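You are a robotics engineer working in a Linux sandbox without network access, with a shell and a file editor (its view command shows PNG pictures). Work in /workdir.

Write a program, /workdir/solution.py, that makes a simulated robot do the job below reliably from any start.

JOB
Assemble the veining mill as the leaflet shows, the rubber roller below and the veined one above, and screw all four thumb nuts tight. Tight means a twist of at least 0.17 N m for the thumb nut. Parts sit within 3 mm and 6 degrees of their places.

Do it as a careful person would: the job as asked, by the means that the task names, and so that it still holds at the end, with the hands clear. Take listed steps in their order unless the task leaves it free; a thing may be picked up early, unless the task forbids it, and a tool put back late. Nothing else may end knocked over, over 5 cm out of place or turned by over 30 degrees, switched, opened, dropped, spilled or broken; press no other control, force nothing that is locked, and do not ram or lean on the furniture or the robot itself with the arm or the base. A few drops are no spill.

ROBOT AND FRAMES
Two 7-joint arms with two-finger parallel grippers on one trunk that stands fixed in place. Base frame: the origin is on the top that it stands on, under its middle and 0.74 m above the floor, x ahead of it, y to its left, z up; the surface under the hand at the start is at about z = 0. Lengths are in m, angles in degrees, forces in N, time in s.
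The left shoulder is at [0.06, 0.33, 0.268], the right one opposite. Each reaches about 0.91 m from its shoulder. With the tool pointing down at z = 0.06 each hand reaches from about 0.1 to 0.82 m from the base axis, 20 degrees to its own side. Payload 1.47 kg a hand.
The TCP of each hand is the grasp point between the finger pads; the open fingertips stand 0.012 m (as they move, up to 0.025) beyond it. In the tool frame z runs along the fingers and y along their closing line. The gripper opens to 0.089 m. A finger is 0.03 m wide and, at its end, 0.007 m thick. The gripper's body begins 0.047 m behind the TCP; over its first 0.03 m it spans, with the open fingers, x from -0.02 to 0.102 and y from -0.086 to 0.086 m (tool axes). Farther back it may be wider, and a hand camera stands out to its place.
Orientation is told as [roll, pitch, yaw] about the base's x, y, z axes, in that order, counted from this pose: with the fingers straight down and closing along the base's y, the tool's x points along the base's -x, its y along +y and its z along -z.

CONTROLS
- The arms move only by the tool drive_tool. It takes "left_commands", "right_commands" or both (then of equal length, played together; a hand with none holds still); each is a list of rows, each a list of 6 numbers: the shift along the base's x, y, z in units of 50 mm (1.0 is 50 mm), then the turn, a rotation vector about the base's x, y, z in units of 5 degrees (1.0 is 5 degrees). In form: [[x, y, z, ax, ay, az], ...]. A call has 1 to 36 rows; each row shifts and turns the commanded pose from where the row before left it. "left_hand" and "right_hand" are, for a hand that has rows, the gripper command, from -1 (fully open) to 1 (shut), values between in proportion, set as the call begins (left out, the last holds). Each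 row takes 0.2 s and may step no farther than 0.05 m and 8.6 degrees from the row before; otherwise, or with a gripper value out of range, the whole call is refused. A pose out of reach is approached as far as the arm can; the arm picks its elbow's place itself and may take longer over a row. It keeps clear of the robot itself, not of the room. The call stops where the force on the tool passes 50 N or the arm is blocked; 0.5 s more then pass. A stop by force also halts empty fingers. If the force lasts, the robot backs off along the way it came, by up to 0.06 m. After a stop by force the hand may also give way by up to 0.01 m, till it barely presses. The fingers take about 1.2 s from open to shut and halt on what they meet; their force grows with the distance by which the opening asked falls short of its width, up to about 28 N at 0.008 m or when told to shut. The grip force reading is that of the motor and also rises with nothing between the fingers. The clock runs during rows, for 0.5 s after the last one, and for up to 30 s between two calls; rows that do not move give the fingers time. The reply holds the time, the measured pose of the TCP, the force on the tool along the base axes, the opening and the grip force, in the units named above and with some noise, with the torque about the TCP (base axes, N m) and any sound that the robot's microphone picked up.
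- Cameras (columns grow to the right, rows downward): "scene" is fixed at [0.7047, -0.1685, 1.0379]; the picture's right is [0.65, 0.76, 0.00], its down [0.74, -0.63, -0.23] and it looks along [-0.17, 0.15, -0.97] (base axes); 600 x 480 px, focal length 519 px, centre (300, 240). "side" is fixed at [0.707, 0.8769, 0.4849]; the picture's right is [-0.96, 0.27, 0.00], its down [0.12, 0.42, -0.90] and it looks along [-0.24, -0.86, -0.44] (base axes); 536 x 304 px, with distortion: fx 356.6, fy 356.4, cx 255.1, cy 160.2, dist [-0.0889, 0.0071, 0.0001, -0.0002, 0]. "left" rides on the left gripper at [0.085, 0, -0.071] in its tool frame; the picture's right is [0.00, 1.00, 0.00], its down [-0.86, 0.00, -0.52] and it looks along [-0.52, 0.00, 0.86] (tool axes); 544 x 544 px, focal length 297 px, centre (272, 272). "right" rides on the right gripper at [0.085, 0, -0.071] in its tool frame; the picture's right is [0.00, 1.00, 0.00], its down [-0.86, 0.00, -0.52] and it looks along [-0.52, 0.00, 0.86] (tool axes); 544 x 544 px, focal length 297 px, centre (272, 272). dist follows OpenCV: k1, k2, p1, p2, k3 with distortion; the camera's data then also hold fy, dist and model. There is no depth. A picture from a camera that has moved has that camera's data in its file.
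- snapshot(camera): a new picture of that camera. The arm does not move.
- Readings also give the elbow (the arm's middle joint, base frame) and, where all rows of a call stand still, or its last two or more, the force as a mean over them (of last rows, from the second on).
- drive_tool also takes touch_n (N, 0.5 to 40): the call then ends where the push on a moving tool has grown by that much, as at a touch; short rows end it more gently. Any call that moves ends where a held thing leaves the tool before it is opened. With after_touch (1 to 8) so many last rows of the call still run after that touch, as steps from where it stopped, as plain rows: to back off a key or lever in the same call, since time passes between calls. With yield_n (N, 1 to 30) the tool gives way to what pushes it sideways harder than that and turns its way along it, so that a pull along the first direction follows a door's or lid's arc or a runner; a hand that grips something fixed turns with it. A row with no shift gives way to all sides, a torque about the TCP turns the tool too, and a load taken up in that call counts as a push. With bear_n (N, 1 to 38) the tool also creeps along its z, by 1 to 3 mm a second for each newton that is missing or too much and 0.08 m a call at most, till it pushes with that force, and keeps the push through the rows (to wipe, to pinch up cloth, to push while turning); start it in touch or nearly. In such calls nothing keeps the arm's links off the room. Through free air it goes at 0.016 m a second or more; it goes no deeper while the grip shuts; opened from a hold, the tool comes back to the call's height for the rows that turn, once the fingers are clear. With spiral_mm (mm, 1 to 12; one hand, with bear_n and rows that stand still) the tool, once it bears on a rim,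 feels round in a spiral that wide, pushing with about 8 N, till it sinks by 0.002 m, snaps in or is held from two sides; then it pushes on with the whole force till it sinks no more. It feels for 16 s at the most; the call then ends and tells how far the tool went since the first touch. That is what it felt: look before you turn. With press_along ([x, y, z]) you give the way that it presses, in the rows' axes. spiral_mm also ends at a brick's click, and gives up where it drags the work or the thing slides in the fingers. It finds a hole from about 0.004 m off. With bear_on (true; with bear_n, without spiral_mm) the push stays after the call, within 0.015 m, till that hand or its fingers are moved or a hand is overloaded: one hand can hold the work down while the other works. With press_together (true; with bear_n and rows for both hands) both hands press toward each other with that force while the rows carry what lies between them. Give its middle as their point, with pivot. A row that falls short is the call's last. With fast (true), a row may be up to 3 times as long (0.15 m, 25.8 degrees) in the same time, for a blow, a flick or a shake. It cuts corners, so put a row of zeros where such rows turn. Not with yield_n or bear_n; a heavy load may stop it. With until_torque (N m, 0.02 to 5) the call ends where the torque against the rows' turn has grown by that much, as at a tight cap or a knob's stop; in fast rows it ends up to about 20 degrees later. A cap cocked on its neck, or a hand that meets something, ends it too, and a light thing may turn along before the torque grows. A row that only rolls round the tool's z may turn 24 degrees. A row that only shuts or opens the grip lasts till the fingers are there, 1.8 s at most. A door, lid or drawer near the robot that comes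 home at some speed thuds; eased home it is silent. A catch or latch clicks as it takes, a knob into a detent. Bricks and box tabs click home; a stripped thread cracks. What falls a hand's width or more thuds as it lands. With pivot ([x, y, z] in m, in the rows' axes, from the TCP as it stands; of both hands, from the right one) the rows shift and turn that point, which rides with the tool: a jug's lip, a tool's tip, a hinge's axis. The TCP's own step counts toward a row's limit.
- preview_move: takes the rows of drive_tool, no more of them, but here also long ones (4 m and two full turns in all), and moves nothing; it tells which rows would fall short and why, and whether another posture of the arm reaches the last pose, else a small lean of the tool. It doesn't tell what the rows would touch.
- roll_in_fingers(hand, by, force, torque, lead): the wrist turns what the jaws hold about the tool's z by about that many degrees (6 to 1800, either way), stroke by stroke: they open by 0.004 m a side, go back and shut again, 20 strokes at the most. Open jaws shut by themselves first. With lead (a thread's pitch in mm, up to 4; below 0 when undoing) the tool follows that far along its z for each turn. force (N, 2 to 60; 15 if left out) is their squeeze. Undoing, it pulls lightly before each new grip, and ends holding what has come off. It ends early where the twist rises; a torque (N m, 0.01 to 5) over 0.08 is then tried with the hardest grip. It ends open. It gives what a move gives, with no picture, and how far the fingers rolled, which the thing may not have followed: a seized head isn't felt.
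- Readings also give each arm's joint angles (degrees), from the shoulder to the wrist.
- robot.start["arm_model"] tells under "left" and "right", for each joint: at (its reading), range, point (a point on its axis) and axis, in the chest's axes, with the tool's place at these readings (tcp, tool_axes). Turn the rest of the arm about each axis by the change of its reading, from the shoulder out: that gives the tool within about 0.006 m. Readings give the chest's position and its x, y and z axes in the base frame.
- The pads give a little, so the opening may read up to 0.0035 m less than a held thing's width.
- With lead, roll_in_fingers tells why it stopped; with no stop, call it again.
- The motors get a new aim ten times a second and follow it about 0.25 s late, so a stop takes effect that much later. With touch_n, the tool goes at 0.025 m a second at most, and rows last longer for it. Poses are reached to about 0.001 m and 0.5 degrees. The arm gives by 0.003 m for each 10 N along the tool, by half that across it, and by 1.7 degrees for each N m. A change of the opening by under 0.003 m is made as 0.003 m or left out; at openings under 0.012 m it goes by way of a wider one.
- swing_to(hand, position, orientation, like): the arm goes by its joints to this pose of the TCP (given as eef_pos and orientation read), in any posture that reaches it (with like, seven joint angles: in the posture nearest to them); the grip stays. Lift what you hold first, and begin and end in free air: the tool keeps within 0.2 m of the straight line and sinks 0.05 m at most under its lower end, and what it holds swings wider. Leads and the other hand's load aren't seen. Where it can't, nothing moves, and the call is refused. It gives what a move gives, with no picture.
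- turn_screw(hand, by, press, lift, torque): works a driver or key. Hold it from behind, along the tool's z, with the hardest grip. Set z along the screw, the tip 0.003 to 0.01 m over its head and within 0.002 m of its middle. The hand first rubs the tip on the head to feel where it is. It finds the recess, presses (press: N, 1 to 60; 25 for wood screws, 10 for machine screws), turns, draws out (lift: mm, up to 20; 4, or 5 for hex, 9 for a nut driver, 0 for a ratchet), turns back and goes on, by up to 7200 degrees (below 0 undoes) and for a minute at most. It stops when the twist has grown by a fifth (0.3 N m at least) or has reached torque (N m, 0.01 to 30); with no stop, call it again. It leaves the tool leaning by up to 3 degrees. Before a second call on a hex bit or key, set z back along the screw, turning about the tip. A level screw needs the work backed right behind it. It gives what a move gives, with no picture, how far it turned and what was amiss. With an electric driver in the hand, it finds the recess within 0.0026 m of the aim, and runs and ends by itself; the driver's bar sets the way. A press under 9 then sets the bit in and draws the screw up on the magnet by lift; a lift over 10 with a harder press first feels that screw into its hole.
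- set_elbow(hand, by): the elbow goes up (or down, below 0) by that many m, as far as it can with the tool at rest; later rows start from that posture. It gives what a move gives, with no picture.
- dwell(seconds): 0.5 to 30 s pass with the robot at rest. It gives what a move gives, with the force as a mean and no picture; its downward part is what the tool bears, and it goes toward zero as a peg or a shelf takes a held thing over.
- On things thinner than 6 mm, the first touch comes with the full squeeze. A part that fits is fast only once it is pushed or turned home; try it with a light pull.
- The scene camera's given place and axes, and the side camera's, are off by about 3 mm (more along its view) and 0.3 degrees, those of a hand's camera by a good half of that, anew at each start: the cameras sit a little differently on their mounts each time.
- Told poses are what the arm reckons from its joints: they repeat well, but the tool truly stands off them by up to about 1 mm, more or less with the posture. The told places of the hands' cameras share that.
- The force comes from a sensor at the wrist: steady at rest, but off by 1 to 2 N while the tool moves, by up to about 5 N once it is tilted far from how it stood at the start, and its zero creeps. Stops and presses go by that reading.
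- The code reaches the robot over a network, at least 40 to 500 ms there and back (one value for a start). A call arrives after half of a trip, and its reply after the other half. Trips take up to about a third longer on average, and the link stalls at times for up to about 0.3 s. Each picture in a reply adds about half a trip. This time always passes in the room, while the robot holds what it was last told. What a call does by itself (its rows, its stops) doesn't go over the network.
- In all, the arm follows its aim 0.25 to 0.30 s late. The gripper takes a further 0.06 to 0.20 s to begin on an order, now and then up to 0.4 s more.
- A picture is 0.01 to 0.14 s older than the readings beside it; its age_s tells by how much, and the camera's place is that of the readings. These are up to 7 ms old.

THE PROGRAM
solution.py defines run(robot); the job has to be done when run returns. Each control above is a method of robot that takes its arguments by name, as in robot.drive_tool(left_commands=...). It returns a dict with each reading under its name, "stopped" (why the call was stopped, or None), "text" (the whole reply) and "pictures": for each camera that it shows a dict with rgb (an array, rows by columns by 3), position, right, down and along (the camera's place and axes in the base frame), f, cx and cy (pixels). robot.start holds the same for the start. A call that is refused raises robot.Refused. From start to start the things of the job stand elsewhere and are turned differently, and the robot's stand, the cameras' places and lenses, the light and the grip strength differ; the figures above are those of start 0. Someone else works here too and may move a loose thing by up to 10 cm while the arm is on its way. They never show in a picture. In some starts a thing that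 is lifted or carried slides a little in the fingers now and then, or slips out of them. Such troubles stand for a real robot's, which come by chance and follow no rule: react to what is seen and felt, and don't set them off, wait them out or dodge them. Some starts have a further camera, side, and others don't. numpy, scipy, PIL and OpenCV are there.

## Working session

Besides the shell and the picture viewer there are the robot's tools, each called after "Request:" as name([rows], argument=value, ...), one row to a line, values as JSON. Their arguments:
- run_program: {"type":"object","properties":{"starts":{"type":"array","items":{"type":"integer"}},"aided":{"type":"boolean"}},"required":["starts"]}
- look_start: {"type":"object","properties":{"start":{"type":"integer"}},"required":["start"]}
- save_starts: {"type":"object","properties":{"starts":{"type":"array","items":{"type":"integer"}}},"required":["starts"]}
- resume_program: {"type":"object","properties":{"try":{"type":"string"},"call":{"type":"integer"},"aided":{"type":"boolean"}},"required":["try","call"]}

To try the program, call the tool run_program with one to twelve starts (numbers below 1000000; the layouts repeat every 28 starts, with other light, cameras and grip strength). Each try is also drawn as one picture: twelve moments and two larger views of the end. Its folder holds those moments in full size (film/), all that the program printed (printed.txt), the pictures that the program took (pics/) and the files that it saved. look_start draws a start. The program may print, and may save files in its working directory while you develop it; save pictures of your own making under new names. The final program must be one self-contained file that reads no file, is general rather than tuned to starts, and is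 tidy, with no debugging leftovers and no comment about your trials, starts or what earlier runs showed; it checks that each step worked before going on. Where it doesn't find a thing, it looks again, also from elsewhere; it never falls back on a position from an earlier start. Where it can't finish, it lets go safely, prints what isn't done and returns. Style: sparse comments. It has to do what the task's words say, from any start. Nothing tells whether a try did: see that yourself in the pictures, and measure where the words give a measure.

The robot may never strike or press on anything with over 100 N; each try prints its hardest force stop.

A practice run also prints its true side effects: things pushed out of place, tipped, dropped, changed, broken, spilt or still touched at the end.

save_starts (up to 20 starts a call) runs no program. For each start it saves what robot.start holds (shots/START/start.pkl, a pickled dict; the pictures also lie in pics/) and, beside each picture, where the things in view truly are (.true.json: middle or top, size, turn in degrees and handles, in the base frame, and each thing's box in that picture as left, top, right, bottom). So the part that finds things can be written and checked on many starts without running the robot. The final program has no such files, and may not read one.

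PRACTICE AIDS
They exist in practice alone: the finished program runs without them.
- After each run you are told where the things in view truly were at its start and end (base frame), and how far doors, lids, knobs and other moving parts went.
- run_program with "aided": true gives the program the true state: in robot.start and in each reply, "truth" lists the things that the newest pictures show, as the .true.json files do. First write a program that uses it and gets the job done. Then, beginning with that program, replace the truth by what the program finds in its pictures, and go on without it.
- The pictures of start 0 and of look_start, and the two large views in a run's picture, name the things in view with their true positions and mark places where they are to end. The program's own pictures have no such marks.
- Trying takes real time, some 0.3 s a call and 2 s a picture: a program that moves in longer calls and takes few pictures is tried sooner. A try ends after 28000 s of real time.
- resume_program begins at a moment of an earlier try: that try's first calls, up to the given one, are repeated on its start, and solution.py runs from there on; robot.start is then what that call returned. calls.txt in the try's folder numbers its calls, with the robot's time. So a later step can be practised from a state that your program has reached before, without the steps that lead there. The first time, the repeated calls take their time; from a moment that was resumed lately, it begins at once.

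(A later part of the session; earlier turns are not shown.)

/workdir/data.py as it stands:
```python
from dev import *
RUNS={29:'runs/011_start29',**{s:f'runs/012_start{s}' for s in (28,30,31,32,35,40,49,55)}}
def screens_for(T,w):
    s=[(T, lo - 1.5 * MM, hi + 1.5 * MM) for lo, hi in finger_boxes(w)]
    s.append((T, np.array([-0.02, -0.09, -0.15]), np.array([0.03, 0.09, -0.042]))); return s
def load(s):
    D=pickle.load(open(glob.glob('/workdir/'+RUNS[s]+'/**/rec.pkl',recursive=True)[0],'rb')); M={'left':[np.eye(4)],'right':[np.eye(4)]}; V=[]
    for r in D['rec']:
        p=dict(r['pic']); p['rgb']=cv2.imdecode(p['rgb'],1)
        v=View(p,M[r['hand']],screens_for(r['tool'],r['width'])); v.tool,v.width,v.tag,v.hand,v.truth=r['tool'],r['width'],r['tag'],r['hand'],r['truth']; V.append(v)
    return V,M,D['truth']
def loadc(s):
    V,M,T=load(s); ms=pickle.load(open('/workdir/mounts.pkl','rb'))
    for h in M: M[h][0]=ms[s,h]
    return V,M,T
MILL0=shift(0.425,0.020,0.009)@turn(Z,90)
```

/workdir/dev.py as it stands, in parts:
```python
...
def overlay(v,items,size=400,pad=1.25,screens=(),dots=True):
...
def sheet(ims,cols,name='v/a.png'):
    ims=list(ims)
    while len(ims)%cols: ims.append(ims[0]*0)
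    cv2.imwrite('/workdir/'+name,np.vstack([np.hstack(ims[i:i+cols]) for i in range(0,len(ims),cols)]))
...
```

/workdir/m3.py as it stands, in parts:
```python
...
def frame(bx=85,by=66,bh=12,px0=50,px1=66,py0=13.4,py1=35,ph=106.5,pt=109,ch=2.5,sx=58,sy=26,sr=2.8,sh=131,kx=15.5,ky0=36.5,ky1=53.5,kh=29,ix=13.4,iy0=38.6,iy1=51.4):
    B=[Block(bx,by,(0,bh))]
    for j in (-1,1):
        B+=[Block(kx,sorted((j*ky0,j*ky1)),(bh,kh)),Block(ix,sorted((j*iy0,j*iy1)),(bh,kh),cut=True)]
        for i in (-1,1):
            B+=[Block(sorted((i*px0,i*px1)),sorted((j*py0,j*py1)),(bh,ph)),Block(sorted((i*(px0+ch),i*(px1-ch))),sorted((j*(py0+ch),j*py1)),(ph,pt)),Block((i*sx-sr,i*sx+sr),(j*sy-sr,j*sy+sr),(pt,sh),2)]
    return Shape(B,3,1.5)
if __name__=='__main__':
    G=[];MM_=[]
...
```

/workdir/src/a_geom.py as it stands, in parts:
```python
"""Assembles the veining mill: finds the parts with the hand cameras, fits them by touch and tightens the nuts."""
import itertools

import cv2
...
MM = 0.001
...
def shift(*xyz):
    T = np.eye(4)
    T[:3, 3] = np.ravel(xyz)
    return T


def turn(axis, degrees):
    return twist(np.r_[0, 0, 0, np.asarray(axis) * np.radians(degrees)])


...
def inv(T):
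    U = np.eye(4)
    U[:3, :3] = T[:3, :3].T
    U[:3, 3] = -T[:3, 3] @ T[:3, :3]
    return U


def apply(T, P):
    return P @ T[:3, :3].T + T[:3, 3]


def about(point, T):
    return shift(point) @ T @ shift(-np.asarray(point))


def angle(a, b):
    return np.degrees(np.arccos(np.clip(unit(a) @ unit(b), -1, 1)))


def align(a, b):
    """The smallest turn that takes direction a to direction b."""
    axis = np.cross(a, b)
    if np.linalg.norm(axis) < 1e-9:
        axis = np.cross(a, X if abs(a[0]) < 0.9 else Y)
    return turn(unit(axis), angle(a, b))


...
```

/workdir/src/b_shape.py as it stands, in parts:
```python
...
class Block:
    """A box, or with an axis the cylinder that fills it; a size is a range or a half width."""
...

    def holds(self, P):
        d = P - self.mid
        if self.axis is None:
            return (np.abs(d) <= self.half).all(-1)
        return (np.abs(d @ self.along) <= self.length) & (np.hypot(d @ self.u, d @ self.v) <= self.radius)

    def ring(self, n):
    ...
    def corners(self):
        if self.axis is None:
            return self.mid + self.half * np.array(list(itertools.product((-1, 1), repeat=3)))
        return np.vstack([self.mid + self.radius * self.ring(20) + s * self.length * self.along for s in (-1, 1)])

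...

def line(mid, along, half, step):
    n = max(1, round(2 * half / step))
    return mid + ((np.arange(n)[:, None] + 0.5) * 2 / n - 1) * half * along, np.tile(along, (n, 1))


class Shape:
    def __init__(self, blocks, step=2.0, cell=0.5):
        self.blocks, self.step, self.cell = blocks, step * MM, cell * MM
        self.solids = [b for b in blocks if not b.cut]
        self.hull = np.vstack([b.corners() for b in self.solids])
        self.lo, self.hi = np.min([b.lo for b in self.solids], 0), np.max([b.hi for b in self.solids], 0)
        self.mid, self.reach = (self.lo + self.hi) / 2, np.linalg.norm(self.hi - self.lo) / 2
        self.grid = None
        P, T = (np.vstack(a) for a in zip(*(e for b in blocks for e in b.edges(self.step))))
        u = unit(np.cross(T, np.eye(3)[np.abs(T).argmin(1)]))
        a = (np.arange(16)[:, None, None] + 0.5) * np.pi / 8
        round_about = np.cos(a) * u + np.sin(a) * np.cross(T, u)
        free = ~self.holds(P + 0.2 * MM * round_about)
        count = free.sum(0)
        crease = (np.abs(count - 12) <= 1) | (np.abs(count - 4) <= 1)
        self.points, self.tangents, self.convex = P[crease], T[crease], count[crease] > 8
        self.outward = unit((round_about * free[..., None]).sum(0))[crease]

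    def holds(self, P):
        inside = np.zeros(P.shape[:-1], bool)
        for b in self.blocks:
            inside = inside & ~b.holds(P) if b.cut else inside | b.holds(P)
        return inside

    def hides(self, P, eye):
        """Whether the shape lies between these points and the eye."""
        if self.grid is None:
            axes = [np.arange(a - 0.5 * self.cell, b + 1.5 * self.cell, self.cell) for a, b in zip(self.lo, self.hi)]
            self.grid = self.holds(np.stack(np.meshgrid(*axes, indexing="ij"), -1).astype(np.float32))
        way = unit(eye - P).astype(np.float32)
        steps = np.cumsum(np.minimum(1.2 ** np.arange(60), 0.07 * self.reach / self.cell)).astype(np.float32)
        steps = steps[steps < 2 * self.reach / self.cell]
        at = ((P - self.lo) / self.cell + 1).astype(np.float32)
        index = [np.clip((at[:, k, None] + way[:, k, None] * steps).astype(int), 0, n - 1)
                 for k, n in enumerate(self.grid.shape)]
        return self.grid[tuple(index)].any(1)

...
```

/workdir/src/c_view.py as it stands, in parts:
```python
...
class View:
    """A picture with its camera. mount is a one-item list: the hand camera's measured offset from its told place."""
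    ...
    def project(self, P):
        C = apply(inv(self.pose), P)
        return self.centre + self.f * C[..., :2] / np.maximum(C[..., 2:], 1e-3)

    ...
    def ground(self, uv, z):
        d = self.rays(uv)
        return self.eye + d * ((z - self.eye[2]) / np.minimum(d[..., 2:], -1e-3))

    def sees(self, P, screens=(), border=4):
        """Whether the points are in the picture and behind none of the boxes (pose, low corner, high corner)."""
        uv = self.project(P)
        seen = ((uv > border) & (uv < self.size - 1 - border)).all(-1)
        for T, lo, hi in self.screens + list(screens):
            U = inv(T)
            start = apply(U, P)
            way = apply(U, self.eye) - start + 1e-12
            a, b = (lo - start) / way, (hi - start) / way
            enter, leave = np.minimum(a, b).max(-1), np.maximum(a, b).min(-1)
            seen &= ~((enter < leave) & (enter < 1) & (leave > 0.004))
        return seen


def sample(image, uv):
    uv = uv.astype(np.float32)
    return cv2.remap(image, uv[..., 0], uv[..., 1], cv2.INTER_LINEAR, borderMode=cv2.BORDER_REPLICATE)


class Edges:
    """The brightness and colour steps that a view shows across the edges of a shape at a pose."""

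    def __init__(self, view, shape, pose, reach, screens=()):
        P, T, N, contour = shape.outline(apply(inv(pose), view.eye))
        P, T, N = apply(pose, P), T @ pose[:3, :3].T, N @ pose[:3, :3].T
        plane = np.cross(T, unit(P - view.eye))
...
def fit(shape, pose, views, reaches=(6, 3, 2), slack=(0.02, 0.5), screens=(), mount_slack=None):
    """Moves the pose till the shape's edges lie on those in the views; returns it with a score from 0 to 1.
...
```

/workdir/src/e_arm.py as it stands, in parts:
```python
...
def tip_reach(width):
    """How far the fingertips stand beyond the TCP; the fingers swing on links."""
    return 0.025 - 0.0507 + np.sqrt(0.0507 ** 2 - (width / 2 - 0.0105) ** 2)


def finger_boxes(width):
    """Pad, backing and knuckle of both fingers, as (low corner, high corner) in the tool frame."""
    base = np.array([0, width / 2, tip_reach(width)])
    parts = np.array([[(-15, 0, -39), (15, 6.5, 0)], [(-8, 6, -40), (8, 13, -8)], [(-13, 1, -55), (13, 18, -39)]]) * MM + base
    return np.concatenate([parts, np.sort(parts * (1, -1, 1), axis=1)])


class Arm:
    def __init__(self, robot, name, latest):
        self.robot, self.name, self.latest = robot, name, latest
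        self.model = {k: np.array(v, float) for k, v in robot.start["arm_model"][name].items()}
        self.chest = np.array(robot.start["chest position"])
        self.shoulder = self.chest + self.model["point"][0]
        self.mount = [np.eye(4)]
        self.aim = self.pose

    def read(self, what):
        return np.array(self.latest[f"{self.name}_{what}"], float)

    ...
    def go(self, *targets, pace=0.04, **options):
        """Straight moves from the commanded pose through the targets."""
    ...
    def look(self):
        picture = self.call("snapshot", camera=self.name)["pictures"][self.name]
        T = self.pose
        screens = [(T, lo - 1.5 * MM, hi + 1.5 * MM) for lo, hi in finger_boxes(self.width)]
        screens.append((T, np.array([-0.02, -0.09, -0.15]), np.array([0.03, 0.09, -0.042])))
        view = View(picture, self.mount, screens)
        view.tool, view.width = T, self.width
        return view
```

View /workdir/v/a.png

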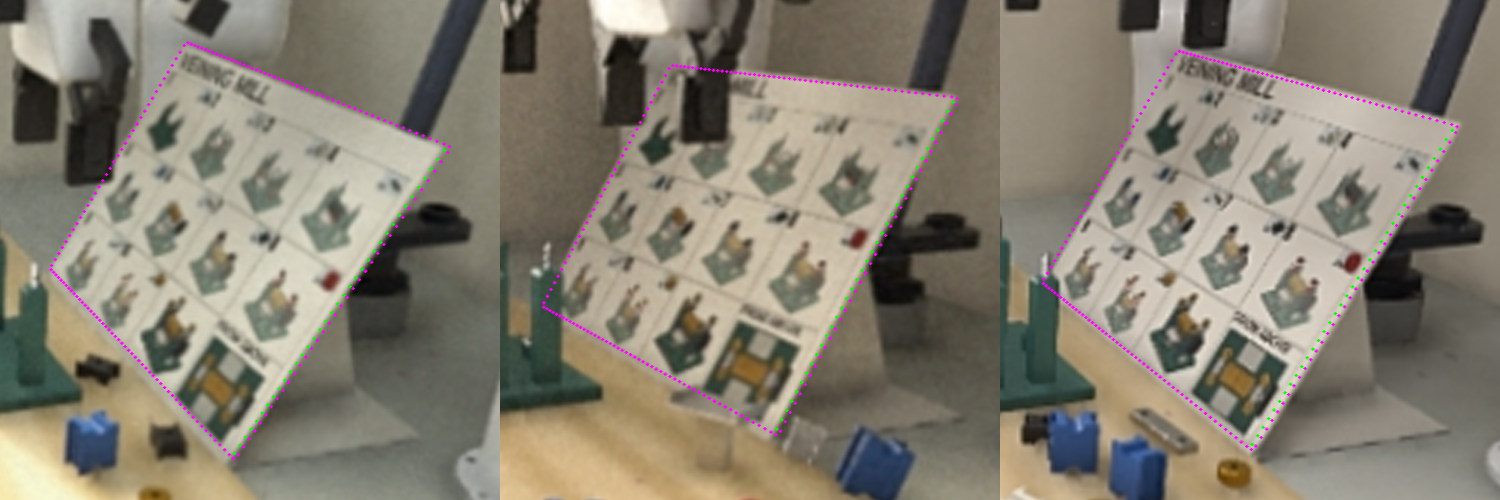

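```bash
cd /workdir && python - <<'E'
s=open('src/b_shape.py').read()
s=s.replace('''    def holds(self, P):
        d = P - self.mid
        if self.axis is None:
            return (np.abs(d) <= self.half).all(-1)
        return (np.abs(d @ self.along) <= self.length) & (np.hypot(d @ self.u, d @ self.v) <= self.radius)
''','''    def distance(self, P):
        """How far the points lie outside; below zero inside."""
        d = np.abs(P - self.mid)
        if self.axis is None:
            out = np.moveaxis(d - self.half, -1, 0)
        else:
            out = np.array([d @ self.along - self.length, np.hypot(d @ self.u, d @ self.v) - self.radius])
        return np.sqrt((np.maximum(out, 0) ** 2).sum(0)) + np.minimum(out.max(0), 0)

    def skin(self, step):
        """Points all over the surface."""
        if self.axis is None:
            P = lattice(*(np.linspace(-h, h, int(np.ceil(2 * h / step)) + 1) for h in self.half))
            return self.mid + P[(np.abs(P) >= self.half - 1e-9).any(1)]
        ring = self.ring(max(8, round(2 * np.pi * self.radius / step)))
        rings = [(self.radius, s) for s in np.linspace(-self.length, self.length, int(np.ceil(2 * self.length / step)) + 1)]
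        rings += [(r, s * self.length) for r in np.arange(self.radius - step, 0, -step) for s in (-1, 1)]
        return np.vstack([self.mid + r * ring + s * self.along for r, s in rings])
''')
s=s.replace("inside = inside & ~b.holds(P) if b.cut else inside | b.holds(P)","inside = inside & (b.distance(P) > 0) if b.cut else inside | (b.distance(P) <= 0)")
s=s.replace("self.mid + self.half * np.array(list(itertools.product((-1, 1), repeat=3)))","self.mid + self.half * lattice((-1, 1), (-1, 1), (-1, 1))")
s=s.replace('''def line(mid''','''def lattice(*axes):
    return np.stack(np.meshgrid(*axes, indexing="ij"), -1).reshape(-1, len(axes))


def line(mid''')
s=s.replace('''            self.grid = self.holds(np.stack(np.meshgrid(*axes, indexing="ij"), -1).astype(np.float32))''','''            self.grid = self.holds(lattice(*axes)).reshape([len(a) for a in axes])''')
s=s.replace('''        self.grid = None
''','''        self.grid = None
        skin = np.vstack([b.skin(max(2 * self.step, self.reach / 12)) for b in self.solids])
        self.skin = skin[self.holds(skin - 0.002 * (skin - self.mid))]
''')
s=s.replace('''    def hides(self''','''    def distance(self, P):
        return np.min([b.distance(P) for b in self.solids], 0)

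    def hides(self''')
open('src/b_shape.py','w').write(s)
E
cat > src/d_parts.py <<'E'


# ---------------------------------------------------------------- the mill and its parts

def ramp(value, zero, one):
    return np.clip((value - zero) / (one - zero), 0, 1)


def paint(colour, tones):
    """How well tones, counted from those of the board's wood, fit a colour."""
    light, red, yellow = np.moveaxis(tones, -1, 0)
    green = ramp(red - 0.5 * yellow, -0.04, -0.08)
    if colour == "green":
        return green
    if colour == "blue":
        return ramp(yellow, -0.27, -0.36) * (1 - green)
    if colour == "red":
        return ramp(red, 0.2, 0.3)
    if colour == "brass":
        return np.maximum(ramp(yellow, 0.08, 0.16), ramp(yellow - red, 0.08, 0.14)) * ramp(red, 0.3, 0.2)
    low, high = GREYS[colour]
    grey = ramp(yellow, -0.04, -0.08) * ramp(yellow, -0.36, -0.28) * (1 - green)
    return grey * ramp(light, low - 0.25, low) * ramp(light, high + 0.25, high)


def pair(x, y, z, **how):
    """Two blocks mirrored in x."""
    return [Block(side, y, z, **how) for side in (x, (-x[1], -x[0]))]


def rod(radius, z, x=0, y=0, cut=False):
    return Block((x - radius, x + radius), (y - radius, y + radius), z, 2, cut)


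def bearing(height, *grooves):
    return [Block(12, 13, (0, height)), *pair((8.5, 12), 18, (0, height)),
            *(Block(12, 6.4, (z - 6.4, z + 6.4), 0, cut=True) for z in grooves)]


def roller(end):
    return [Block(40, 20, 20, 0), Block(42.7, 11, 11, 0), Block((-72, end), 6, 6, 0)]


class Kind:
    """A sort of part, in the axes in which it sits in the mill.

    faces: where the jaws can take it, as (turn about z, width, half length, lowest z, highest z), the usual grip first.
    depth: how far the fingertips pass the top of that face. spin: the axis of a round part.
    flips: the half turns that leave it as it was. fall: how far above its seat it may be let go.
    """

    def __init__(self, name, colour, blocks, seats, faces, depth, fall=0, spin=None, flips="z"):
        self.name, self.colour, self.spin = name, colour, spin
        self.seats = [shift(np.array(seat) * MM) for seat in seats]
        self.faces = [(degrees, *np.array(sizes) * MM) for degrees, *sizes in faces]
        self.depth, self.fall = depth * MM, fall * MM
        large = max(b.half.max() for b in blocks) > 0.025
        self.shape = Shape(blocks, 2.0 if large else 1.5, 0.8 if large else 0.5)
        self.rough = Shape(blocks, 4.0 if large else 3.0, 1.0)
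        self.alike = [np.eye(4)] + [about(self.shape.mid, turn({"x": X, "y": Y, "z": Z}[a], 180)) for a in flips]


GREYS = {"black": (-3, -0.45), "rubber": (-0.9, -0.05), "steel": (-0.5, 1), "white": (-0.2, 1)}
BOARD_HEIGHT = 0.009
POST, STUD, SOCKET = 58, 26, 44
STUDS = [(x, y) for x in (-POST, POST) for y in (-STUD, STUD)]


def on_both_posts(z):
    return [(-POST, 0, z), (POST, 0, z)]


FEED = Kind("feed plate", "white", [Block(12, 5, (0, 44)), Block(29, 20, (44, 48)), *pair((26.4, 29), 20, (48, 53))],
            [(0, -SOCKET, 13), (0, SOCKET, 13)], [(90, 58, 20, 44, 53)], depth=16)
BOTTOM = Kind("bottom bearing", "white", bearing(26, 26), on_both_posts(13),
              [(90, 24, 18, 0, 26), (0, 36, 12, 0, 26)], depth=10, fall=45)
RUBBER = Kind("rubber roller", "rubber", roller(72), [(0, 0, 39)], [(0, 40, 40, -1, 1)], depth=5, fall=35, spin=X)
MIDDLE = Kind("middle bearing", "blue", bearing(42, 0, 42), on_both_posts(39),
              [(90, 24, 18, 0, 42), (0, 36, 12, 0, 42)], depth=13, fall=15, flips="xyz")
VEINED = Kind("veined roller", "brass", roller(81) + [Block((81, 95), 29, 29, 0)], [(0, 0, 81)], [(0, 40, 40, -1, 1)],
              depth=9, fall=5, spin=X, flips="")
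TOP = Kind("top bearing", "black", bearing(16, 0) + [rod(2.8, (16, 22))], on_both_posts(81),
           [(90, 24, 18, 0, 16), (0, 36, 12, 0, 16)], depth=8, fall=22)
PAD = Kind("spring pad", "red", [rod(8.5, (0, 11)), rod(3.3, (0, 11), cut=True)], on_both_posts(97),
           [(90, 17, 1, 0, 11)], depth=7, fall=4, spin=Z, flips="xyz")
BAR = Kind("yoke bar", "steel", [Block(9, 36, (0, 9)), *(rod(3.4, (0, 9), y=y, cut=True) for y in (-STUD, STUD))],
           on_both_posts(109), [(90, 18, 36, 0, 9), (0, 72, 9, 0, 9)], depth=6.5, fall=4, flips="xyz")
NUT = Kind("thumb nut", "brass", [rod(7, (0, 4)), rod(12, (4, 15)), rod(3, (0, 15), cut=True)],
           [(x, y, 118) for x, y in STUDS], [(90, 24, 1, 4, 15)], depth=10, spin=Z)
LEAFLET_ORDER = [FEED, BOTTOM, RUBBER, MIDDLE, VEINED, TOP, PAD, BAR, NUT]

FRAME = Shape([Block(84.5, 65.5, (0, 13)), *(rod(2.9, (110, 131), x, y) for x, y in STUDS)] + [
    b for s in (np.array([1, 1]), np.array([-1, -1])) for b in (
        Block(15.3, sorted(s * (35.7, 52.3)), (13, 29)), Block(12.3, sorted(s * (38.7, 49.3)), (13, 29), cut=True),
        *pair((50, 66), sorted(s * (13.4, 34.8)), (13, 107)), *pair((52, 64), sorted(s * (15.4, 34.8)), (107, 110)))], 3, 1.0)
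BOARD = Block(409, (-210, 138), (-9, 0))
STANDS = pair((36, 74), (-162, -138), (0, 14)) + [
    Block((x - 5, x + 5), (y - 14, y + 14), (0, z)) for x in (-323, -207) for y, z in ((10, 36), (-110, 26))]
LEAFLET, LEAFLET_POSE = Block(212, (0, 150), (-10, 298)), shift(0, 0.142, 0) @ turn(X, -30)
E
cat > src/f_find.py <<'E'


# ---------------------------------------------------------------- finding things

class Part:
    def __init__(self, kind, pose, score=1.0):
        self.kind, self.pose, self.score, self.seated = kind, pose, score, False

    @property
    def centre(self):
        return apply(self.pose, self.kind.shape.mid)

    def solids(self):
        return [(self.pose, b) for b in self.kind.shape.solids]


def outline_mask(view, solids, grow):
    """The pixels that these blocks cover."""
    mask, camera = np.zeros(view.size[::-1], np.uint8), inv(view.pose)
    for T, block in solids:
        P = apply(T, block.skin(0.05) if block.half.max() > 0.1 else block.corners())
        P = P[apply(camera, P)[:, 2] > 0.01]
        if len(P) > 2:
            cv2.fillConvexPoly(mask, cv2.convexHull(np.round(view.project(P)).astype(np.int32)), 1)
    return cv2.dilate(mask, np.ones((2 * grow + 1,) * 2, np.uint8)) > 0


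def peaks(heat, size, least):
    """The cells that are highest within this many cells, best first."""
    cells = np.argwhere((heat == ndimage.maximum_filter(heat, 2 * size + 1)) & (heat > least))
    return cells[np.argsort(-heat[tuple(cells.T)])]


def clearest(views, point, count):
    """The views that show a place best, from different sides."""
    left = [v for v in views if v.sees(point[None], border=15)[0]]
    chosen = []
    while left and len(chosen) < count:
        chosen.append(min(left, key=lambda v: np.linalg.norm(v.eye - point) + sum(
            0.1 * ramp(angle(v.eye - point, c.eye - point), 35, 0) for c in chosen)))
        left.remove(chosen[-1])
    return chosen


def find_mill(views):
    """The frame's pose, with y toward the robot and the leaflet; None if it is in no view."""
    grid = lattice(np.arange(0.15, 0.8, 0.004), np.arange(-0.5, 0.5, 0.004), [BOARD_HEIGHT + 0.013])
    tries = []
    for view in views:
        seen = view.sees(grid)
        if seen.sum() < 1000:
            continue
        tones = sample(view.tones, view.project(grid).reshape(-1, 250, 2))
        heat = paint("green", tones - np.median(tones.reshape(-1, 3)[seen], 0)) * seen.reshape(-1, 250)
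        heat = ndimage.uniform_filter(heat, 37)
        for i, j in peaks(heat, 30, 0.3)[:2]:
            for yaw, aside in itertools.product(range(0, 180, 10), (-0.012, 0, 0.012)):
                pose = shift(*grid[i * 250 + j, :2], BOARD_HEIGHT) @ turn(Z, yaw) @ shift(aside, 0, 0)
                tries.append(fit(FRAME, pose, [view], (9, 5, 2), LEVEL))
    pose, score = max(tries, key=lambda t: t[1], default=(None, 0))
    if score < 0.3:
        return None
    return pose if pose[:3, 1] @ pose[:3, 3] < 0 else pose @ turn(Z, 180)


LEVEL = ((0.02, 0.02, 1e-5), (1e-5, 1e-5, 0.3))


class Scene:
    """The mill with its board, and the parts as they were last seen."""

    def __init__(self, mill):
        self.mill, self.parts, self.wood = mill, [], None

    def furniture(self):
        return [(self.mill, b) for b in FRAME.solids + STANDS] + [(self.mill @ LEAFLET_POSE, LEAFLET)]

    def solids(self, but=None):
        return self.furniture() + [s for p in self.parts if p is not but for s in p.solids()]

    def inland(self, P):
        """How far points lie within the board's edge."""
        return (BOARD.half - np.abs(apply(inv(self.mill), P) - BOARD.mid))[..., :2].min(-1)

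    def study(self, view):
        """Adds the tone of the wood to a view, and where it shows more than bare table."""
        if hasattr(view, "wood"):
            return
        uv = lattice(*(np.arange(n) for n in view.size[::-1]))[:, ::-1]
        inland = self.inland(view.ground(uv, BOARD_HEIGHT)).reshape(view.size[::-1])
        view.covered = outline_mask(view, self.furniture() + view.screens, 2)
        wood = view.tones[(inland > 0.005) & ~view.covered]
        if len(wood) > 8000 or self.wood is None:
            self.wood = np.median(wood[::7], 0) if len(wood) > 100 else np.median(view.tones, (0, 1))
        view.wood = self.wood
        light = np.clip(view.tones[..., 0] * 100 - 320, 0, 255)
        window = 2 * int(0.03 * view.f / view.eye[2]) + 1
        relief = np.abs(light - cv2.medianBlur(light.astype(np.uint8), window))
        view.on_board = inland > 0.002
        view.unusual = np.where(view.on_board, 1, ramp(relief, 3, 10)).astype(np.float32)

    def candidates(self, kind, views, near=None):
        """Places where the views show the kind's colour and nothing known accounts for it."""
        cell, high = 0.0025, min(kind.shape.hi[2], 0.05) if kind.spin is not X else 0.03
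        xs, ys = np.arange(-0.53, 0.53, cell), np.arange(-0.25, 0.27, cell)
        if near is not None:
            x, y, _ = apply(inv(self.mill), near[0])
            xs, ys = (np.arange(-near[1], near[1], cell) + c for c in (x, y))
        grid = apply(self.mill, lattice(xs, ys, [0.7 * high])).reshape(len(xs), len(ys), 3)
        total, weights = np.zeros((2, len(xs), len(ys)))
        for view in views:
            self.study(view)
            free = ~(view.covered | outline_mask(view, [s for p in self.parts for s in p.solids()], 2))
            free[:3], free[-3:], free[:, :3], free[:, -3:] = False, False, False, False
            uv, sight = view.project(grid), view.eye - grid
            weight = sample(free.astype(np.float32), uv) * sight[..., 2] ** 2 / (sight ** 2).sum(-1) ** 2
            match = paint(kind.colour, sample(view.tones, uv) - view.wood)
            total += weight * match * (sample(view.unusual, uv) if kind.colour in GREYS else 1)
            weights += weight
        radius = np.sqrt(np.prod((kind.shape.hi - kind.shape.lo)[:2])) / 2 / cell
        heat = ndimage.gaussian_filter(total / (weights + 1), 0.6 * radius)
        return [grid[i, j] for i, j in peaks(heat, int(radius), 0.12)]

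    def rate(self, kind, pose, views, edges):
        """Lowers the edges' score where the part's own colour is missing or it would not rest there."""
        shares = []
        for view in views:
            P = apply(pose, kind.rough.skin + 0.2 * (kind.rough.mid - kind.rough.skin) * 0.5)
            if kind.spin is X:
                P = P[np.abs(kind.rough.skin[:, 0]) < 0.04]
            P = P[view.sees(P, self.screens(pose, kind))]
            if len(P):
                shares.append(paint(kind.colour, sample(view.tones, view.project(P)[None])[0] - view.wood))
        share = np.concatenate(shares).mean() if shares else 0
        return edges - 0.4 * ramp(share, 0.75, 0.1)

    def screens(self, pose, kind):
        centre = apply(pose, kind.shape.mid)
        return [s for p in self.parts if np.linalg.norm(p.centre - centre) > 0.008 for s in p.solids()] + self.furniture()

    def rest(self, kind, R, place):
        """The part in this orientation, let down at this place."""
        pose = shift(*place[:2], 0) @ R @ shift(-kind.shape.mid)
        P = apply(pose, kind.shape.hull)
        return shift(0, 0, (np.where(self.inland(P) > 0.004, BOARD_HEIGHT, 0) - P[:, 2]).max()) @ pose

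    def settle(self, kind, pose, views, reaches=(4, 2, 2), slack=(0.01, 0.3)):
        for view in views:
            self.study(view)
        pose, edges = fit(kind.shape, pose, views, reaches, slack, self.screens(pose, kind))
        return Part(kind, pose, self.rate(kind, pose, views, edges))

    def search(self, kind, place, views, orientations):
        """The best fit of a part near this place, begun from each of the orientations."""
        views = clearest(views, place, 4)
        if not views:
            return Part(kind, shift(place), 0.0)
        reach = int(np.clip(views[0].f * 0.2 * kind.shape.reach / np.linalg.norm(views[0].eye - place), 4, 9))
        screens = self.screens(shift(place), kind)
        tries = [fit(kind.rough, self.rest(kind, R, place), views[:3], (reach, reach // 2 + 1),
                     ((0.01, 0.01, 0.003), 0.25), screens) for R in orientations]
        tries.sort(key=lambda t: -t[1])
        return max((self.settle(kind, pose, views) for pose, _ in tries[:6]), key=lambda p: p.score)

    def find(self, kind, views, count, near=None):
        """Adds up to this many parts of a kind that the views show."""
        places = self.candidates(kind, views, near)[:count + 3]
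        found = []
        for place in places:
            found.append(self.search(kind, place, views, orientations(kind, False)))
        for k, place in enumerate(places):
            sure = sum(p.score > GOOD for p in found)
            if found[k].score < GOOD and sure < count or found[k].score > FAIR and self.inland(place) < kind.shape.reach / 2:
                found[k] = max(found[k], self.search(kind, place, views, orientations(kind, True)), key=lambda p: p.score)
        self.last = found
        added = []
        for part in sorted(found, key=lambda p: -p.score):
            if part.score > FAIR and len(added) < count and all(np.linalg.norm(p.centre - part.centre) > 0.012 for p in self.parts):
                self.parts.append(part)
                added.append(part)
        return added


GOOD, FAIR = 0.4, 0.25


@functools.cache
def orientations(kind, toppled):
    """Ways for a part to stand, or to lean and lie, without those that look the same."""
    ups = [Z]
    if toppled:
        ups = [u for u in lattice((-1, 0, 1), (-1, 0, 1), (-1, 0, 1)) if u.any()]
        ups += [(np.cos(a) * 0.42, np.sin(a) * 0.42, 1) for a in np.arange(8) * np.pi / 4]
    kept, marks = [], np.zeros((0, 3, 3))
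    for up, yaw in itertools.product(ups, range(0, 360, 18 if kind.spin is not X else 9)):
        R = turn(Z, yaw) @ align(np.array(up, float), Z)
        if kind.spin is X and abs(R[2, 0]) > 0.1:
            continue
        axes = np.eye(3) if kind.spin is None else np.tile(kind.spin, (3, 1))
        forms = [axes @ (R @ S)[:3, :3].T for S in kind.alike]
        if not len(marks) or min(np.linalg.norm(marks - f, axis=2).max(1).min() for f in forms) > (0.1 if kind.spin is X else 0.28):
            kept.append(R)
            marks = np.concatenate([marks, forms[:1]])
    return kept
E
python - <<'E'
import re
s=open('/workdir/src/a_geom.py').read()
s=s.replace("import itertools\n","import functools\nimport itertools\n")
open('/workdir/src/a_geom.py','w').write(s)
s=open('/workdir/src/c_view.py').read()
a=s.index("    def sees("); b=s.index("def sample(")
s=s[:a]+'''    def sees(self, P, screens=(), border=4):
        """Whether the points are in the picture and behind none of the screens, each a pose and a block."""
        uv = self.project(P)
        seen = ((uv > border) & (uv < self.size - 1 - border)).all(-1)
        screens = self.screens + list(screens)
        if not screens or not seen.any():
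            return seen
        poses, mid, half = (np.array(a) for a in zip(*((T, b.mid, b.half) for T, b in screens)))
        eye, start = (np.einsum("k...i,kij->k...j", Q - poses[:, None, :3, 3], poses[:, :3, :3]) - mid[:, None]
                      for Q in (self.eye[None], P.mean(0, keepdims=True)))
        near = crosses(start, eye, half[:, None] + np.linalg.norm(P - P.mean(0), axis=1).max())[:, 0]
        for k in np.flatnonzero(near):
            seen &= ~crosses(apply(inv(poses[k]), P) - mid[k], eye[k], half[k])
        return seen


def crosses(start, end, half):
    """Whether lines pass through a box about the origin."""
    way = end - start + 1e-12
    a, b = (-half - start) / way, (half - start) / way
    enter, leave = np.minimum(a, b).max(-1), np.maximum(a, b).min(-1)
    return (enter < leave) & (enter < 1) & (leave > 0.004)


'''+s[b:]
open('/workdir/src/c_view.py','w').write(s)
s=open('/workdir/src/e_arm.py').read()
a=s.index("def finger_boxes"); b=s.index("class Arm")
s=s[:a]+'''def finger_blocks(width, spare=0.0):
    """Pad, backing and knuckle of both fingers in the tool frame."""
    base = np.array([0, width / 2, tip_reach(width)]) / MM
    boxes = np.array([[(-15, 0, -39), (15, 6.5, 0)], [(-8, 6, -40), (8, 13, -8)], [(-13, 1, -55), (13, 18, -39)]]) + base
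    boxes = np.concatenate([boxes, np.sort(boxes * (1, -1, 1), axis=1)]) + [[-spare], [spare]]
    return [Block(*box.T) for box in boxes]


def hand_screens(tool, width):
    return [(tool, b) for b in finger_blocks(width, 1.0) + [Block((-20, 30), 90, (-150, -42))]]


'''+s[b:]
a=s.index("        screens = [(T, lo"); b=s.index("        view.tool, view")
s=s[:a]+"        view = View(picture, self.mount, hand_screens(T, self.width))\n"+s[b:]
open('/workdir/src/e_arm.py','w').write(s)
s=open('/workdir/data.py').read()
a=s.index("def screens_for"); b=s.index("def load(")
s=s[:a]+"screens_for=hand_screens\n"+s[b:]
open('/workdir/data.py','w').write(s)
E
cat > tf.py <<'E'
from data import *
from tools_truth import truth
ORDER=[VEINED,RUBBER,FEED,MIDDLE,PAD,TOP,NUT,BOTTOM,BAR]
def tilt(p): return min(angle((p.pose@S)[:3,2],Z) for S in p.kind.alike) if p.kind.spin is not X else abs(90-angle(p.pose[:3,0],Z))
if __name__=='__main__':
  for s in map(int,sys.argv[1:]):
    V,M,Tr=loadc(s); V=[v for v in V if v.tag[0]!='close']; sc=Scene(MILL0); print('start',s)
    for k in ORDER:
        t=time.time(); got=sc.find(k,V,len(k.seats)); line=f'{k.name:15s} {time.time()-t:4.1f}s '
        for p in got:
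            tt=min([t for t in Tr if t['name']==k.name],key=lambda t:np.linalg.norm(p.centre-t['centre'])); d=np.linalg.norm(p.centre-tt['centre'])*1e3
            line+=f'[{p.score:.2f} '+(f'{d:.0f}mm t{tilt(p):.0f}/{tt["tilt"] if k.spin is not X else ""}] ' if d<25 else f'@{p.centre.round(2)} t{tilt(p):.0f}] ')
        print(line,'rest',[round(float(p.score),2) for p in sc.last if p not in got],flush=True)
E
export OMP_NUM_THREADS=1; python -c "
from dev import *
print({k.name:(len(orientations(k,False)),len(orientations(k,True)),len(k.rough.skin)) for k in LEAFLET_ORDER})"; time python tf.py 32
```

```text
{'feed plate': (10, 300, 170), 'bottom bearing': (10, 300, 270), 'rubber roller': (20, 20, 518), 'middle bearing': (10, 190, 356), 'veined roller': (40, 40, 672), 'top bearing': (10, 300, 194), 'spring pad': (1, 28, 27), 'yoke bar': (10, 190, 104), 'thumb nut': (1, 49, 81)}
start 32
veined roller    2.4s [0.41 23mm t5/]  rest []
rubber roller    2.3s [0.62 2mm t0/]  rest [0.07, 0.02, 0.0]
feed plate       1.6s [0.56 1mm t1/0] [0.52 2mm t2/0]  rest [-0.06, 0.09, 0.01]
middle bearing   2.2s [0.64 0mm t20/20] [0.63 1mm t1/0]  rest []
spring pad       0.6s [0.74 1mm t0/0] [0.68 1mm t85/90]  rest []
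top bearing      4.4s [0.69 1mm t0/0] [0.62 1mm t25/25]  rest [0.16, -0.04, 0.05]
thumb nut        1.1s [0.73 @[0.63 0.24 0.02] t1] [0.72 1mm t1/0] [0.70 1mm t5/0] [0.66 @[0.33 0.09 0.02] t3]  rest []
bottom bearing   1.5s [0.55 1mm t1/0] [0.50 0mm t1/0]  rest [0.23, 0.07, -0.09]
yoke bar         5.9s [0.58 1mm t2/0] [0.51 2mm t2/0]  rest [0.35, 0.37, 0.18]
real	0m23.022s
user	0m22.787s
sys	0m0.180s
```

```bash
cd /workdir && export OMP_NUM_THREADS=1; (python tf.py 28 29 30 31 > o1.txt &  python tf.py 35 40 49 55 > o2.txt; wait); cat o1.txt o2.txt
```

```text
start 28
veined roller    3.3s [0.32 17mm t3/]  rest []
rubber roller    2.3s [0.53 2mm t0/]  rest [0.09, -0.09, -0.02]
feed plate       1.1s [0.56 3mm t0/0] [0.55 2mm t1/0]  rest [0.11, 0.12, 0.1]
middle bearing   0.8s [0.65 2mm t0/0] [0.60 2mm t1/0]  rest []
spring pad       0.6s [0.77 2mm t4/0] [0.76 2mm t1/0]  rest []
top bearing      1.5s [0.59 2mm t1/0] [0.58 2mm t2/0]  rest [0.17, -0.01, -0.19]
thumb nut        0.3s [0.74 2mm t6/0] [0.70 @[0.37 0.28 0.02] t3] [0.69 @[0.51 0.2  0.02] t1] [0.64 2mm t1/0]  rest []
bottom bearing   3.2s [0.64 2mm t0/0] [0.61 2mm t0/0]  rest [0.17, -0.03, -0.05]
yoke bar         5.4s [0.63 2mm t6/0] [0.57 2mm t2/0]  rest [0.31, 0.12, 0.27]
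start 29
veined roller    3.0s [0.38 24mm t5/]  rest []
rubber roller    2.2s [0.62 1mm t0/]  rest [0.04, 0.08, 0.19]
feed plate       4.4s [0.50 2mm t0/0] [0.41 1mm t1/0]  rest [0.24, 0.12, -0.05]
middle bearing   3.1s [0.52 1mm t1/0] [0.45 1mm t21/20]  rest []
spring pad       0.2s [0.68 1mm t2/0] [0.67 1mm t4/0]  rest []
top bearing      4.4s [0.58 1mm t1/0] [0.47 1mm t24/20]  rest [0.11, 0.1, 0.01]
thumb nut        2.3s [0.67 @[0.63 0.1  0.02] t0] [0.65 1mm t22/19] [0.51 1mm t83/90] [0.51 @[0.51 0.44 0.01] t83]  rest []
bottom bearing   7.1s [0.59 1mm t1/0] [0.50 1mm t23/23]  rest [-0.03, 0.29, 0.17]
yoke bar         9.0s [0.61 1mm t1/0] [0.32 @[ 0.26 -0.21  0.04] t73]  rest [0.28, 0.26, 0.27]
start 30
veined roller    2.2s [0.55 3mm t1/]  rest []
rubber roller    2.2s [0.66 9mm t0/]  rest [0.11, 0.11, 0.11]
feed plate       4.6s [0.54 2mm t1/0] [0.51 2mm t0/0]  rest [-0.05, -0.0, 0.08]
middle bearing   0.7s [0.63 1mm t1/0] [0.62 0mm t0/0]  rest []
spring pad       0.2s [0.79 1mm t0/0] [0.76 1mm t3/0]  rest []
top bearing      1.6s [0.61 1mm t1/0] [0.57 1mm t1/0]  rest [-0.04, 0.17, -0.09]
thumb nut        0.8s [0.75 1mm t6/0] [0.74 @[0.44 0.37 0.02] t5] [0.70 @[0.45 0.3  0.02] t4] [0.60 0mm t87/90]  rest []
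bottom bearing   5.9s [0.62 0mm t0/0] [0.60 1mm t0/0]  rest [0.13, 0.38, 0.4]
yoke bar         4.3s [0.65 1mm t2/0] [0.46 7mm t1/0]  rest [0.44, 0.13, 0.23]
start 31
veined roller    4.7s  rest [0.25, -0.19]
rubber roller    1.7s [0.60 1mm t0/]  rest [0.13, 0.05, 0.06]
feed plate       1.0s [0.56 2mm t0/0] [0.50 1mm t0/0]  rest [0.12, 0.01, 0.06]
middle bearing   0.7s [0.63 1mm t0/0] [0.59 1mm t0/0]  rest []
spring pad       0.4s [0.78 1mm t0/0] [0.74 1mm t87/90]  rest []
top bearing      3.8s [0.61 0mm t1/0] [0.59 1mm t1/0]  rest [0.12, -0.12, -0.13]
thumb nut        0.3s [0.72 @[0.32 0.23 0.02] t5] [0.71 1mm t4/0] [0.70 1mm t5/0] [0.68 @[0.54 0.24 0.02] t3]  rest [0.17]
bottom bearing   3.5s [0.62 1mm t1/0] [0.58 0mm t1/0]  rest [0.41, 0.22, -0.08]
yoke bar         8.2s [0.35 @[ 0.64 -0.25  0.04] t20] [0.34 6mm t2/0]  rest [0.32, 0.32, 0.33]
start 35
veined roller    3.6s [0.30 17mm t1/]  rest []
rubber roller    2.3s [0.48 9mm t0/]  rest [-0.03, 0.07, 0.2]
feed plate       4.7s [0.52 1mm t0/0] [0.45 2mm t2/0]  rest [0.01, -0.01, -0.01]
middle bearing   0.9s [0.59 0mm t0/0] [0.57 1mm t1/0]  rest []
spring pad       0.5s [0.74 1mm t4/0] [0.74 1mm t1/0]  rest []
top bearing      1.3s [0.55 0mm t2/0] [0.53 1mm t2/0]  rest [0.12, -0.02, 0.09]
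thumb nut        0.7s [0.68 0mm t1/0] [0.67 0mm t5/0] [0.66 @[0.35 0.29 0.02] t5] [0.59 @[0.54 0.44 0.01] t45]  rest []
bottom bearing   5.9s [0.54 0mm t1/0] [0.46 1mm t1/0]  rest [0.02, 0.29, 0.29]
yoke bar         7.5s [0.59 0mm t1/0] [0.44 11mm t88/90]  rest [0.27, 0.43, 0.31]
start 40
veined roller    3.0s [0.25 17mm t1/]  rest []
rubber roller    4.5s [0.40 9mm t1/]  rest [0.12, 0.1, 0.07]
feed plate      15.7s [0.38 3mm t0/0] [0.34 2mm t2/0]  rest [0.02, -0.07, 0.16]
middle bearing   0.8s [0.46 2mm t1/0] [0.43 2mm t2/0]  rest []
spring pad       0.2s [0.66 2mm t2/0] [0.65 2mm t2/0]  rest []
top bearing     16.5s [0.40 2mm t1/0] [0.37 2mm t26/20]  rest [0.19, 0.32, 0.13]
thumb nut        0.8s [0.54 @[0.49 0.33 0.02] t7] [0.52 @[0.49 0.39 0.02] t8] [0.49 2mm t2/0] [0.49 2mm t46/43]  rest []
bottom bearing   1.5s [0.43 2mm t1/0] [0.41 2mm t0/0]  rest [0.07, 0.16, -0.08]
yoke bar         8.1s [0.49 1mm t9/0] [0.34 1mm t5/0]  rest [0.22, 0.07, 0.23]
start 49
veined roller    1.9s [0.54 1mm t5/]  rest []
rubber roller    1.8s [0.62 9mm t0/]  rest [0.16, 0.13, 0.09]
feed plate       1.3s [0.48 2mm t1/0] [0.47 2mm t2/0]  rest [0.02, -0.08, 0.15]
middle bearing   0.7s [0.56 1mm t1/0] [0.54 1mm t1/0]  rest []
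spring pad       0.2s [0.70 1mm t3/0] [0.65 1mm t6/0]  rest []
top bearing      3.0s [0.52 1mm t2/0] [0.46 5mm t90/90]  rest [-0.1, -0.11, -0.11]
thumb nut        0.7s [0.63 @[0.47 0.28 0.02] t2] [0.63 @[0.51 0.43 0.02] t6] [0.63 1mm t6/0] [0.62 1mm t5/0]  rest []
bottom bearing   5.4s [0.53 1mm t0/0] [0.48 1mm t23/24]  rest [0.33, -0.06, 0.1]
yoke bar         6.5s [0.60 2mm t0/0] [0.48 1mm t3/0]  rest [0.32, 0.39, 0.36]
start 55
veined roller    2.7s [0.36 23mm t4/]  rest []
rubber roller    1.9s [0.54 1mm t0/]  rest [-0.0, 0.09, 0.08]
feed plate       1.0s [0.60 4mm t4/0] [0.48 2mm t0/0]  rest [0.18, -0.02, 0.08]
middle bearing   1.6s [0.65 1mm t0/0] [0.59 0mm t0/0]  rest []
spring pad       0.2s [0.79 1mm t3/0] [0.74 2mm t1/0]  rest []
top bearing      1.0s [0.71 0mm t0/0] [0.64 1mm t1/0]  rest [0.28, 0.03, -0.02]
thumb nut        0.2s [0.74 @[0.43 0.27 0.02] t1] [0.70 1mm t3/0] [0.68 @[0.58 0.36 0.02] t2] [0.64 1mm t1/0]  rest []
bottom bearing   4.8s [0.62 1mm t89/90] [0.56 1mm t1/0]  rest [-0.01, 0.1, 0.39]
yoke bar         5.7s [0.58 1mm t2/0] [0.56 1mm t2/0]  rest [0.34, 0.43, 0.35]
```

```bash
cd /workdir && python - <<'E'
s=open('src/f_find.py').read()
s=s.replace("pose = shift(*place[:2], 0) @ R @ shift(-kind.shape.mid)","pose = shift(*place[:2], 0) @ R @ shift(-kind.shape.mid * (kind.spin is not X))")
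open('src/f_find.py','w').write(s)
E
cat > t.py <<'E'
from tf import *
ims=[]
for s in map(int,sys.argv[2:]):
    V,M,Tr=loadc(s); V=[v for v in V if v.tag[0]!='close']; sc=Scene(MILL0)
    for k in ORDER: sc.find(k,V,len(k.seats))
    print(s,[round(float(p.score),2) for p in sc.parts[:2]],[t['centre'] for t in Tr if t['name']=='yoke bar'])
    L=sc.last; sc.parts=[p for p in sc.parts if p.kind is not BAR]; print(np.round(sc.candidates(BAR,V)[:8],3)[:,:2].tolist())
    for p in L:
        v=(clearest(V,p.centre,1)+V)[0]; im=overlay(v,[(p.kind.shape,p.pose)],260,1.5); cv2.putText(im,'%.2f'%p.score,(2,14),0,0.5,(0,0,255)); ims.append(im)
sheet(ims,5,sys.argv[1])
E
export OMP_NUM_THREADS=1; python t.py v/b.png 29 30 > o1.txt & python t.py v/c.png 31 35; wait; cat o1.txt; python -c "
import cv2,numpy as np
cv2.imwrite('v/a.png',np.vstack([cv2.imread('v/b.png'),cv2.imread('v/c.png')]))"
```

```text
31 [0.49, 0.6] [[0.305, 0.296, 0.014], [0.322, 0.403, 0.014]]
[[0.29, 0.295], [0.33, 0.422], [0.267, -0.208], [0.65, -0.26], [0.648, 0.245], [0.648, -0.14], [0.65, -0.36], [0.645, 0.145]]
35 [0.52, 0.48] [[0.448, 0.376, 0.014], [0.386, 0.441, 0.009]]
[[0.447, 0.377], [0.27, -0.208], [0.365, 0.445], [0.402, 0.445], [0.648, 0.3], [0.648, 0.355], [0.648, -0.26], [0.64, 0.007]]
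29 [0.56, 0.62] [[0.518, 0.048, 0.014], [0.298, 0.437, 0.012]]
[[0.517, 0.05], [0.272, 0.302], [0.262, -0.208], [0.305, 0.457], [0.287, 0.417], [0.645, 0.13], [0.645, -0.085], [0.648, -0.248]]
30 [0.56, 0.66] [[0.336, 0.182, 0.014], [0.6, 0.41, 0.014]]
[[0.607, 0.412], [0.335, 0.185], [0.252, -0.205], [0.247, 0.245], [0.65, -0.215], [0.648, -0.148], [0.648, 0.117], [0.65, -0.32]]
```

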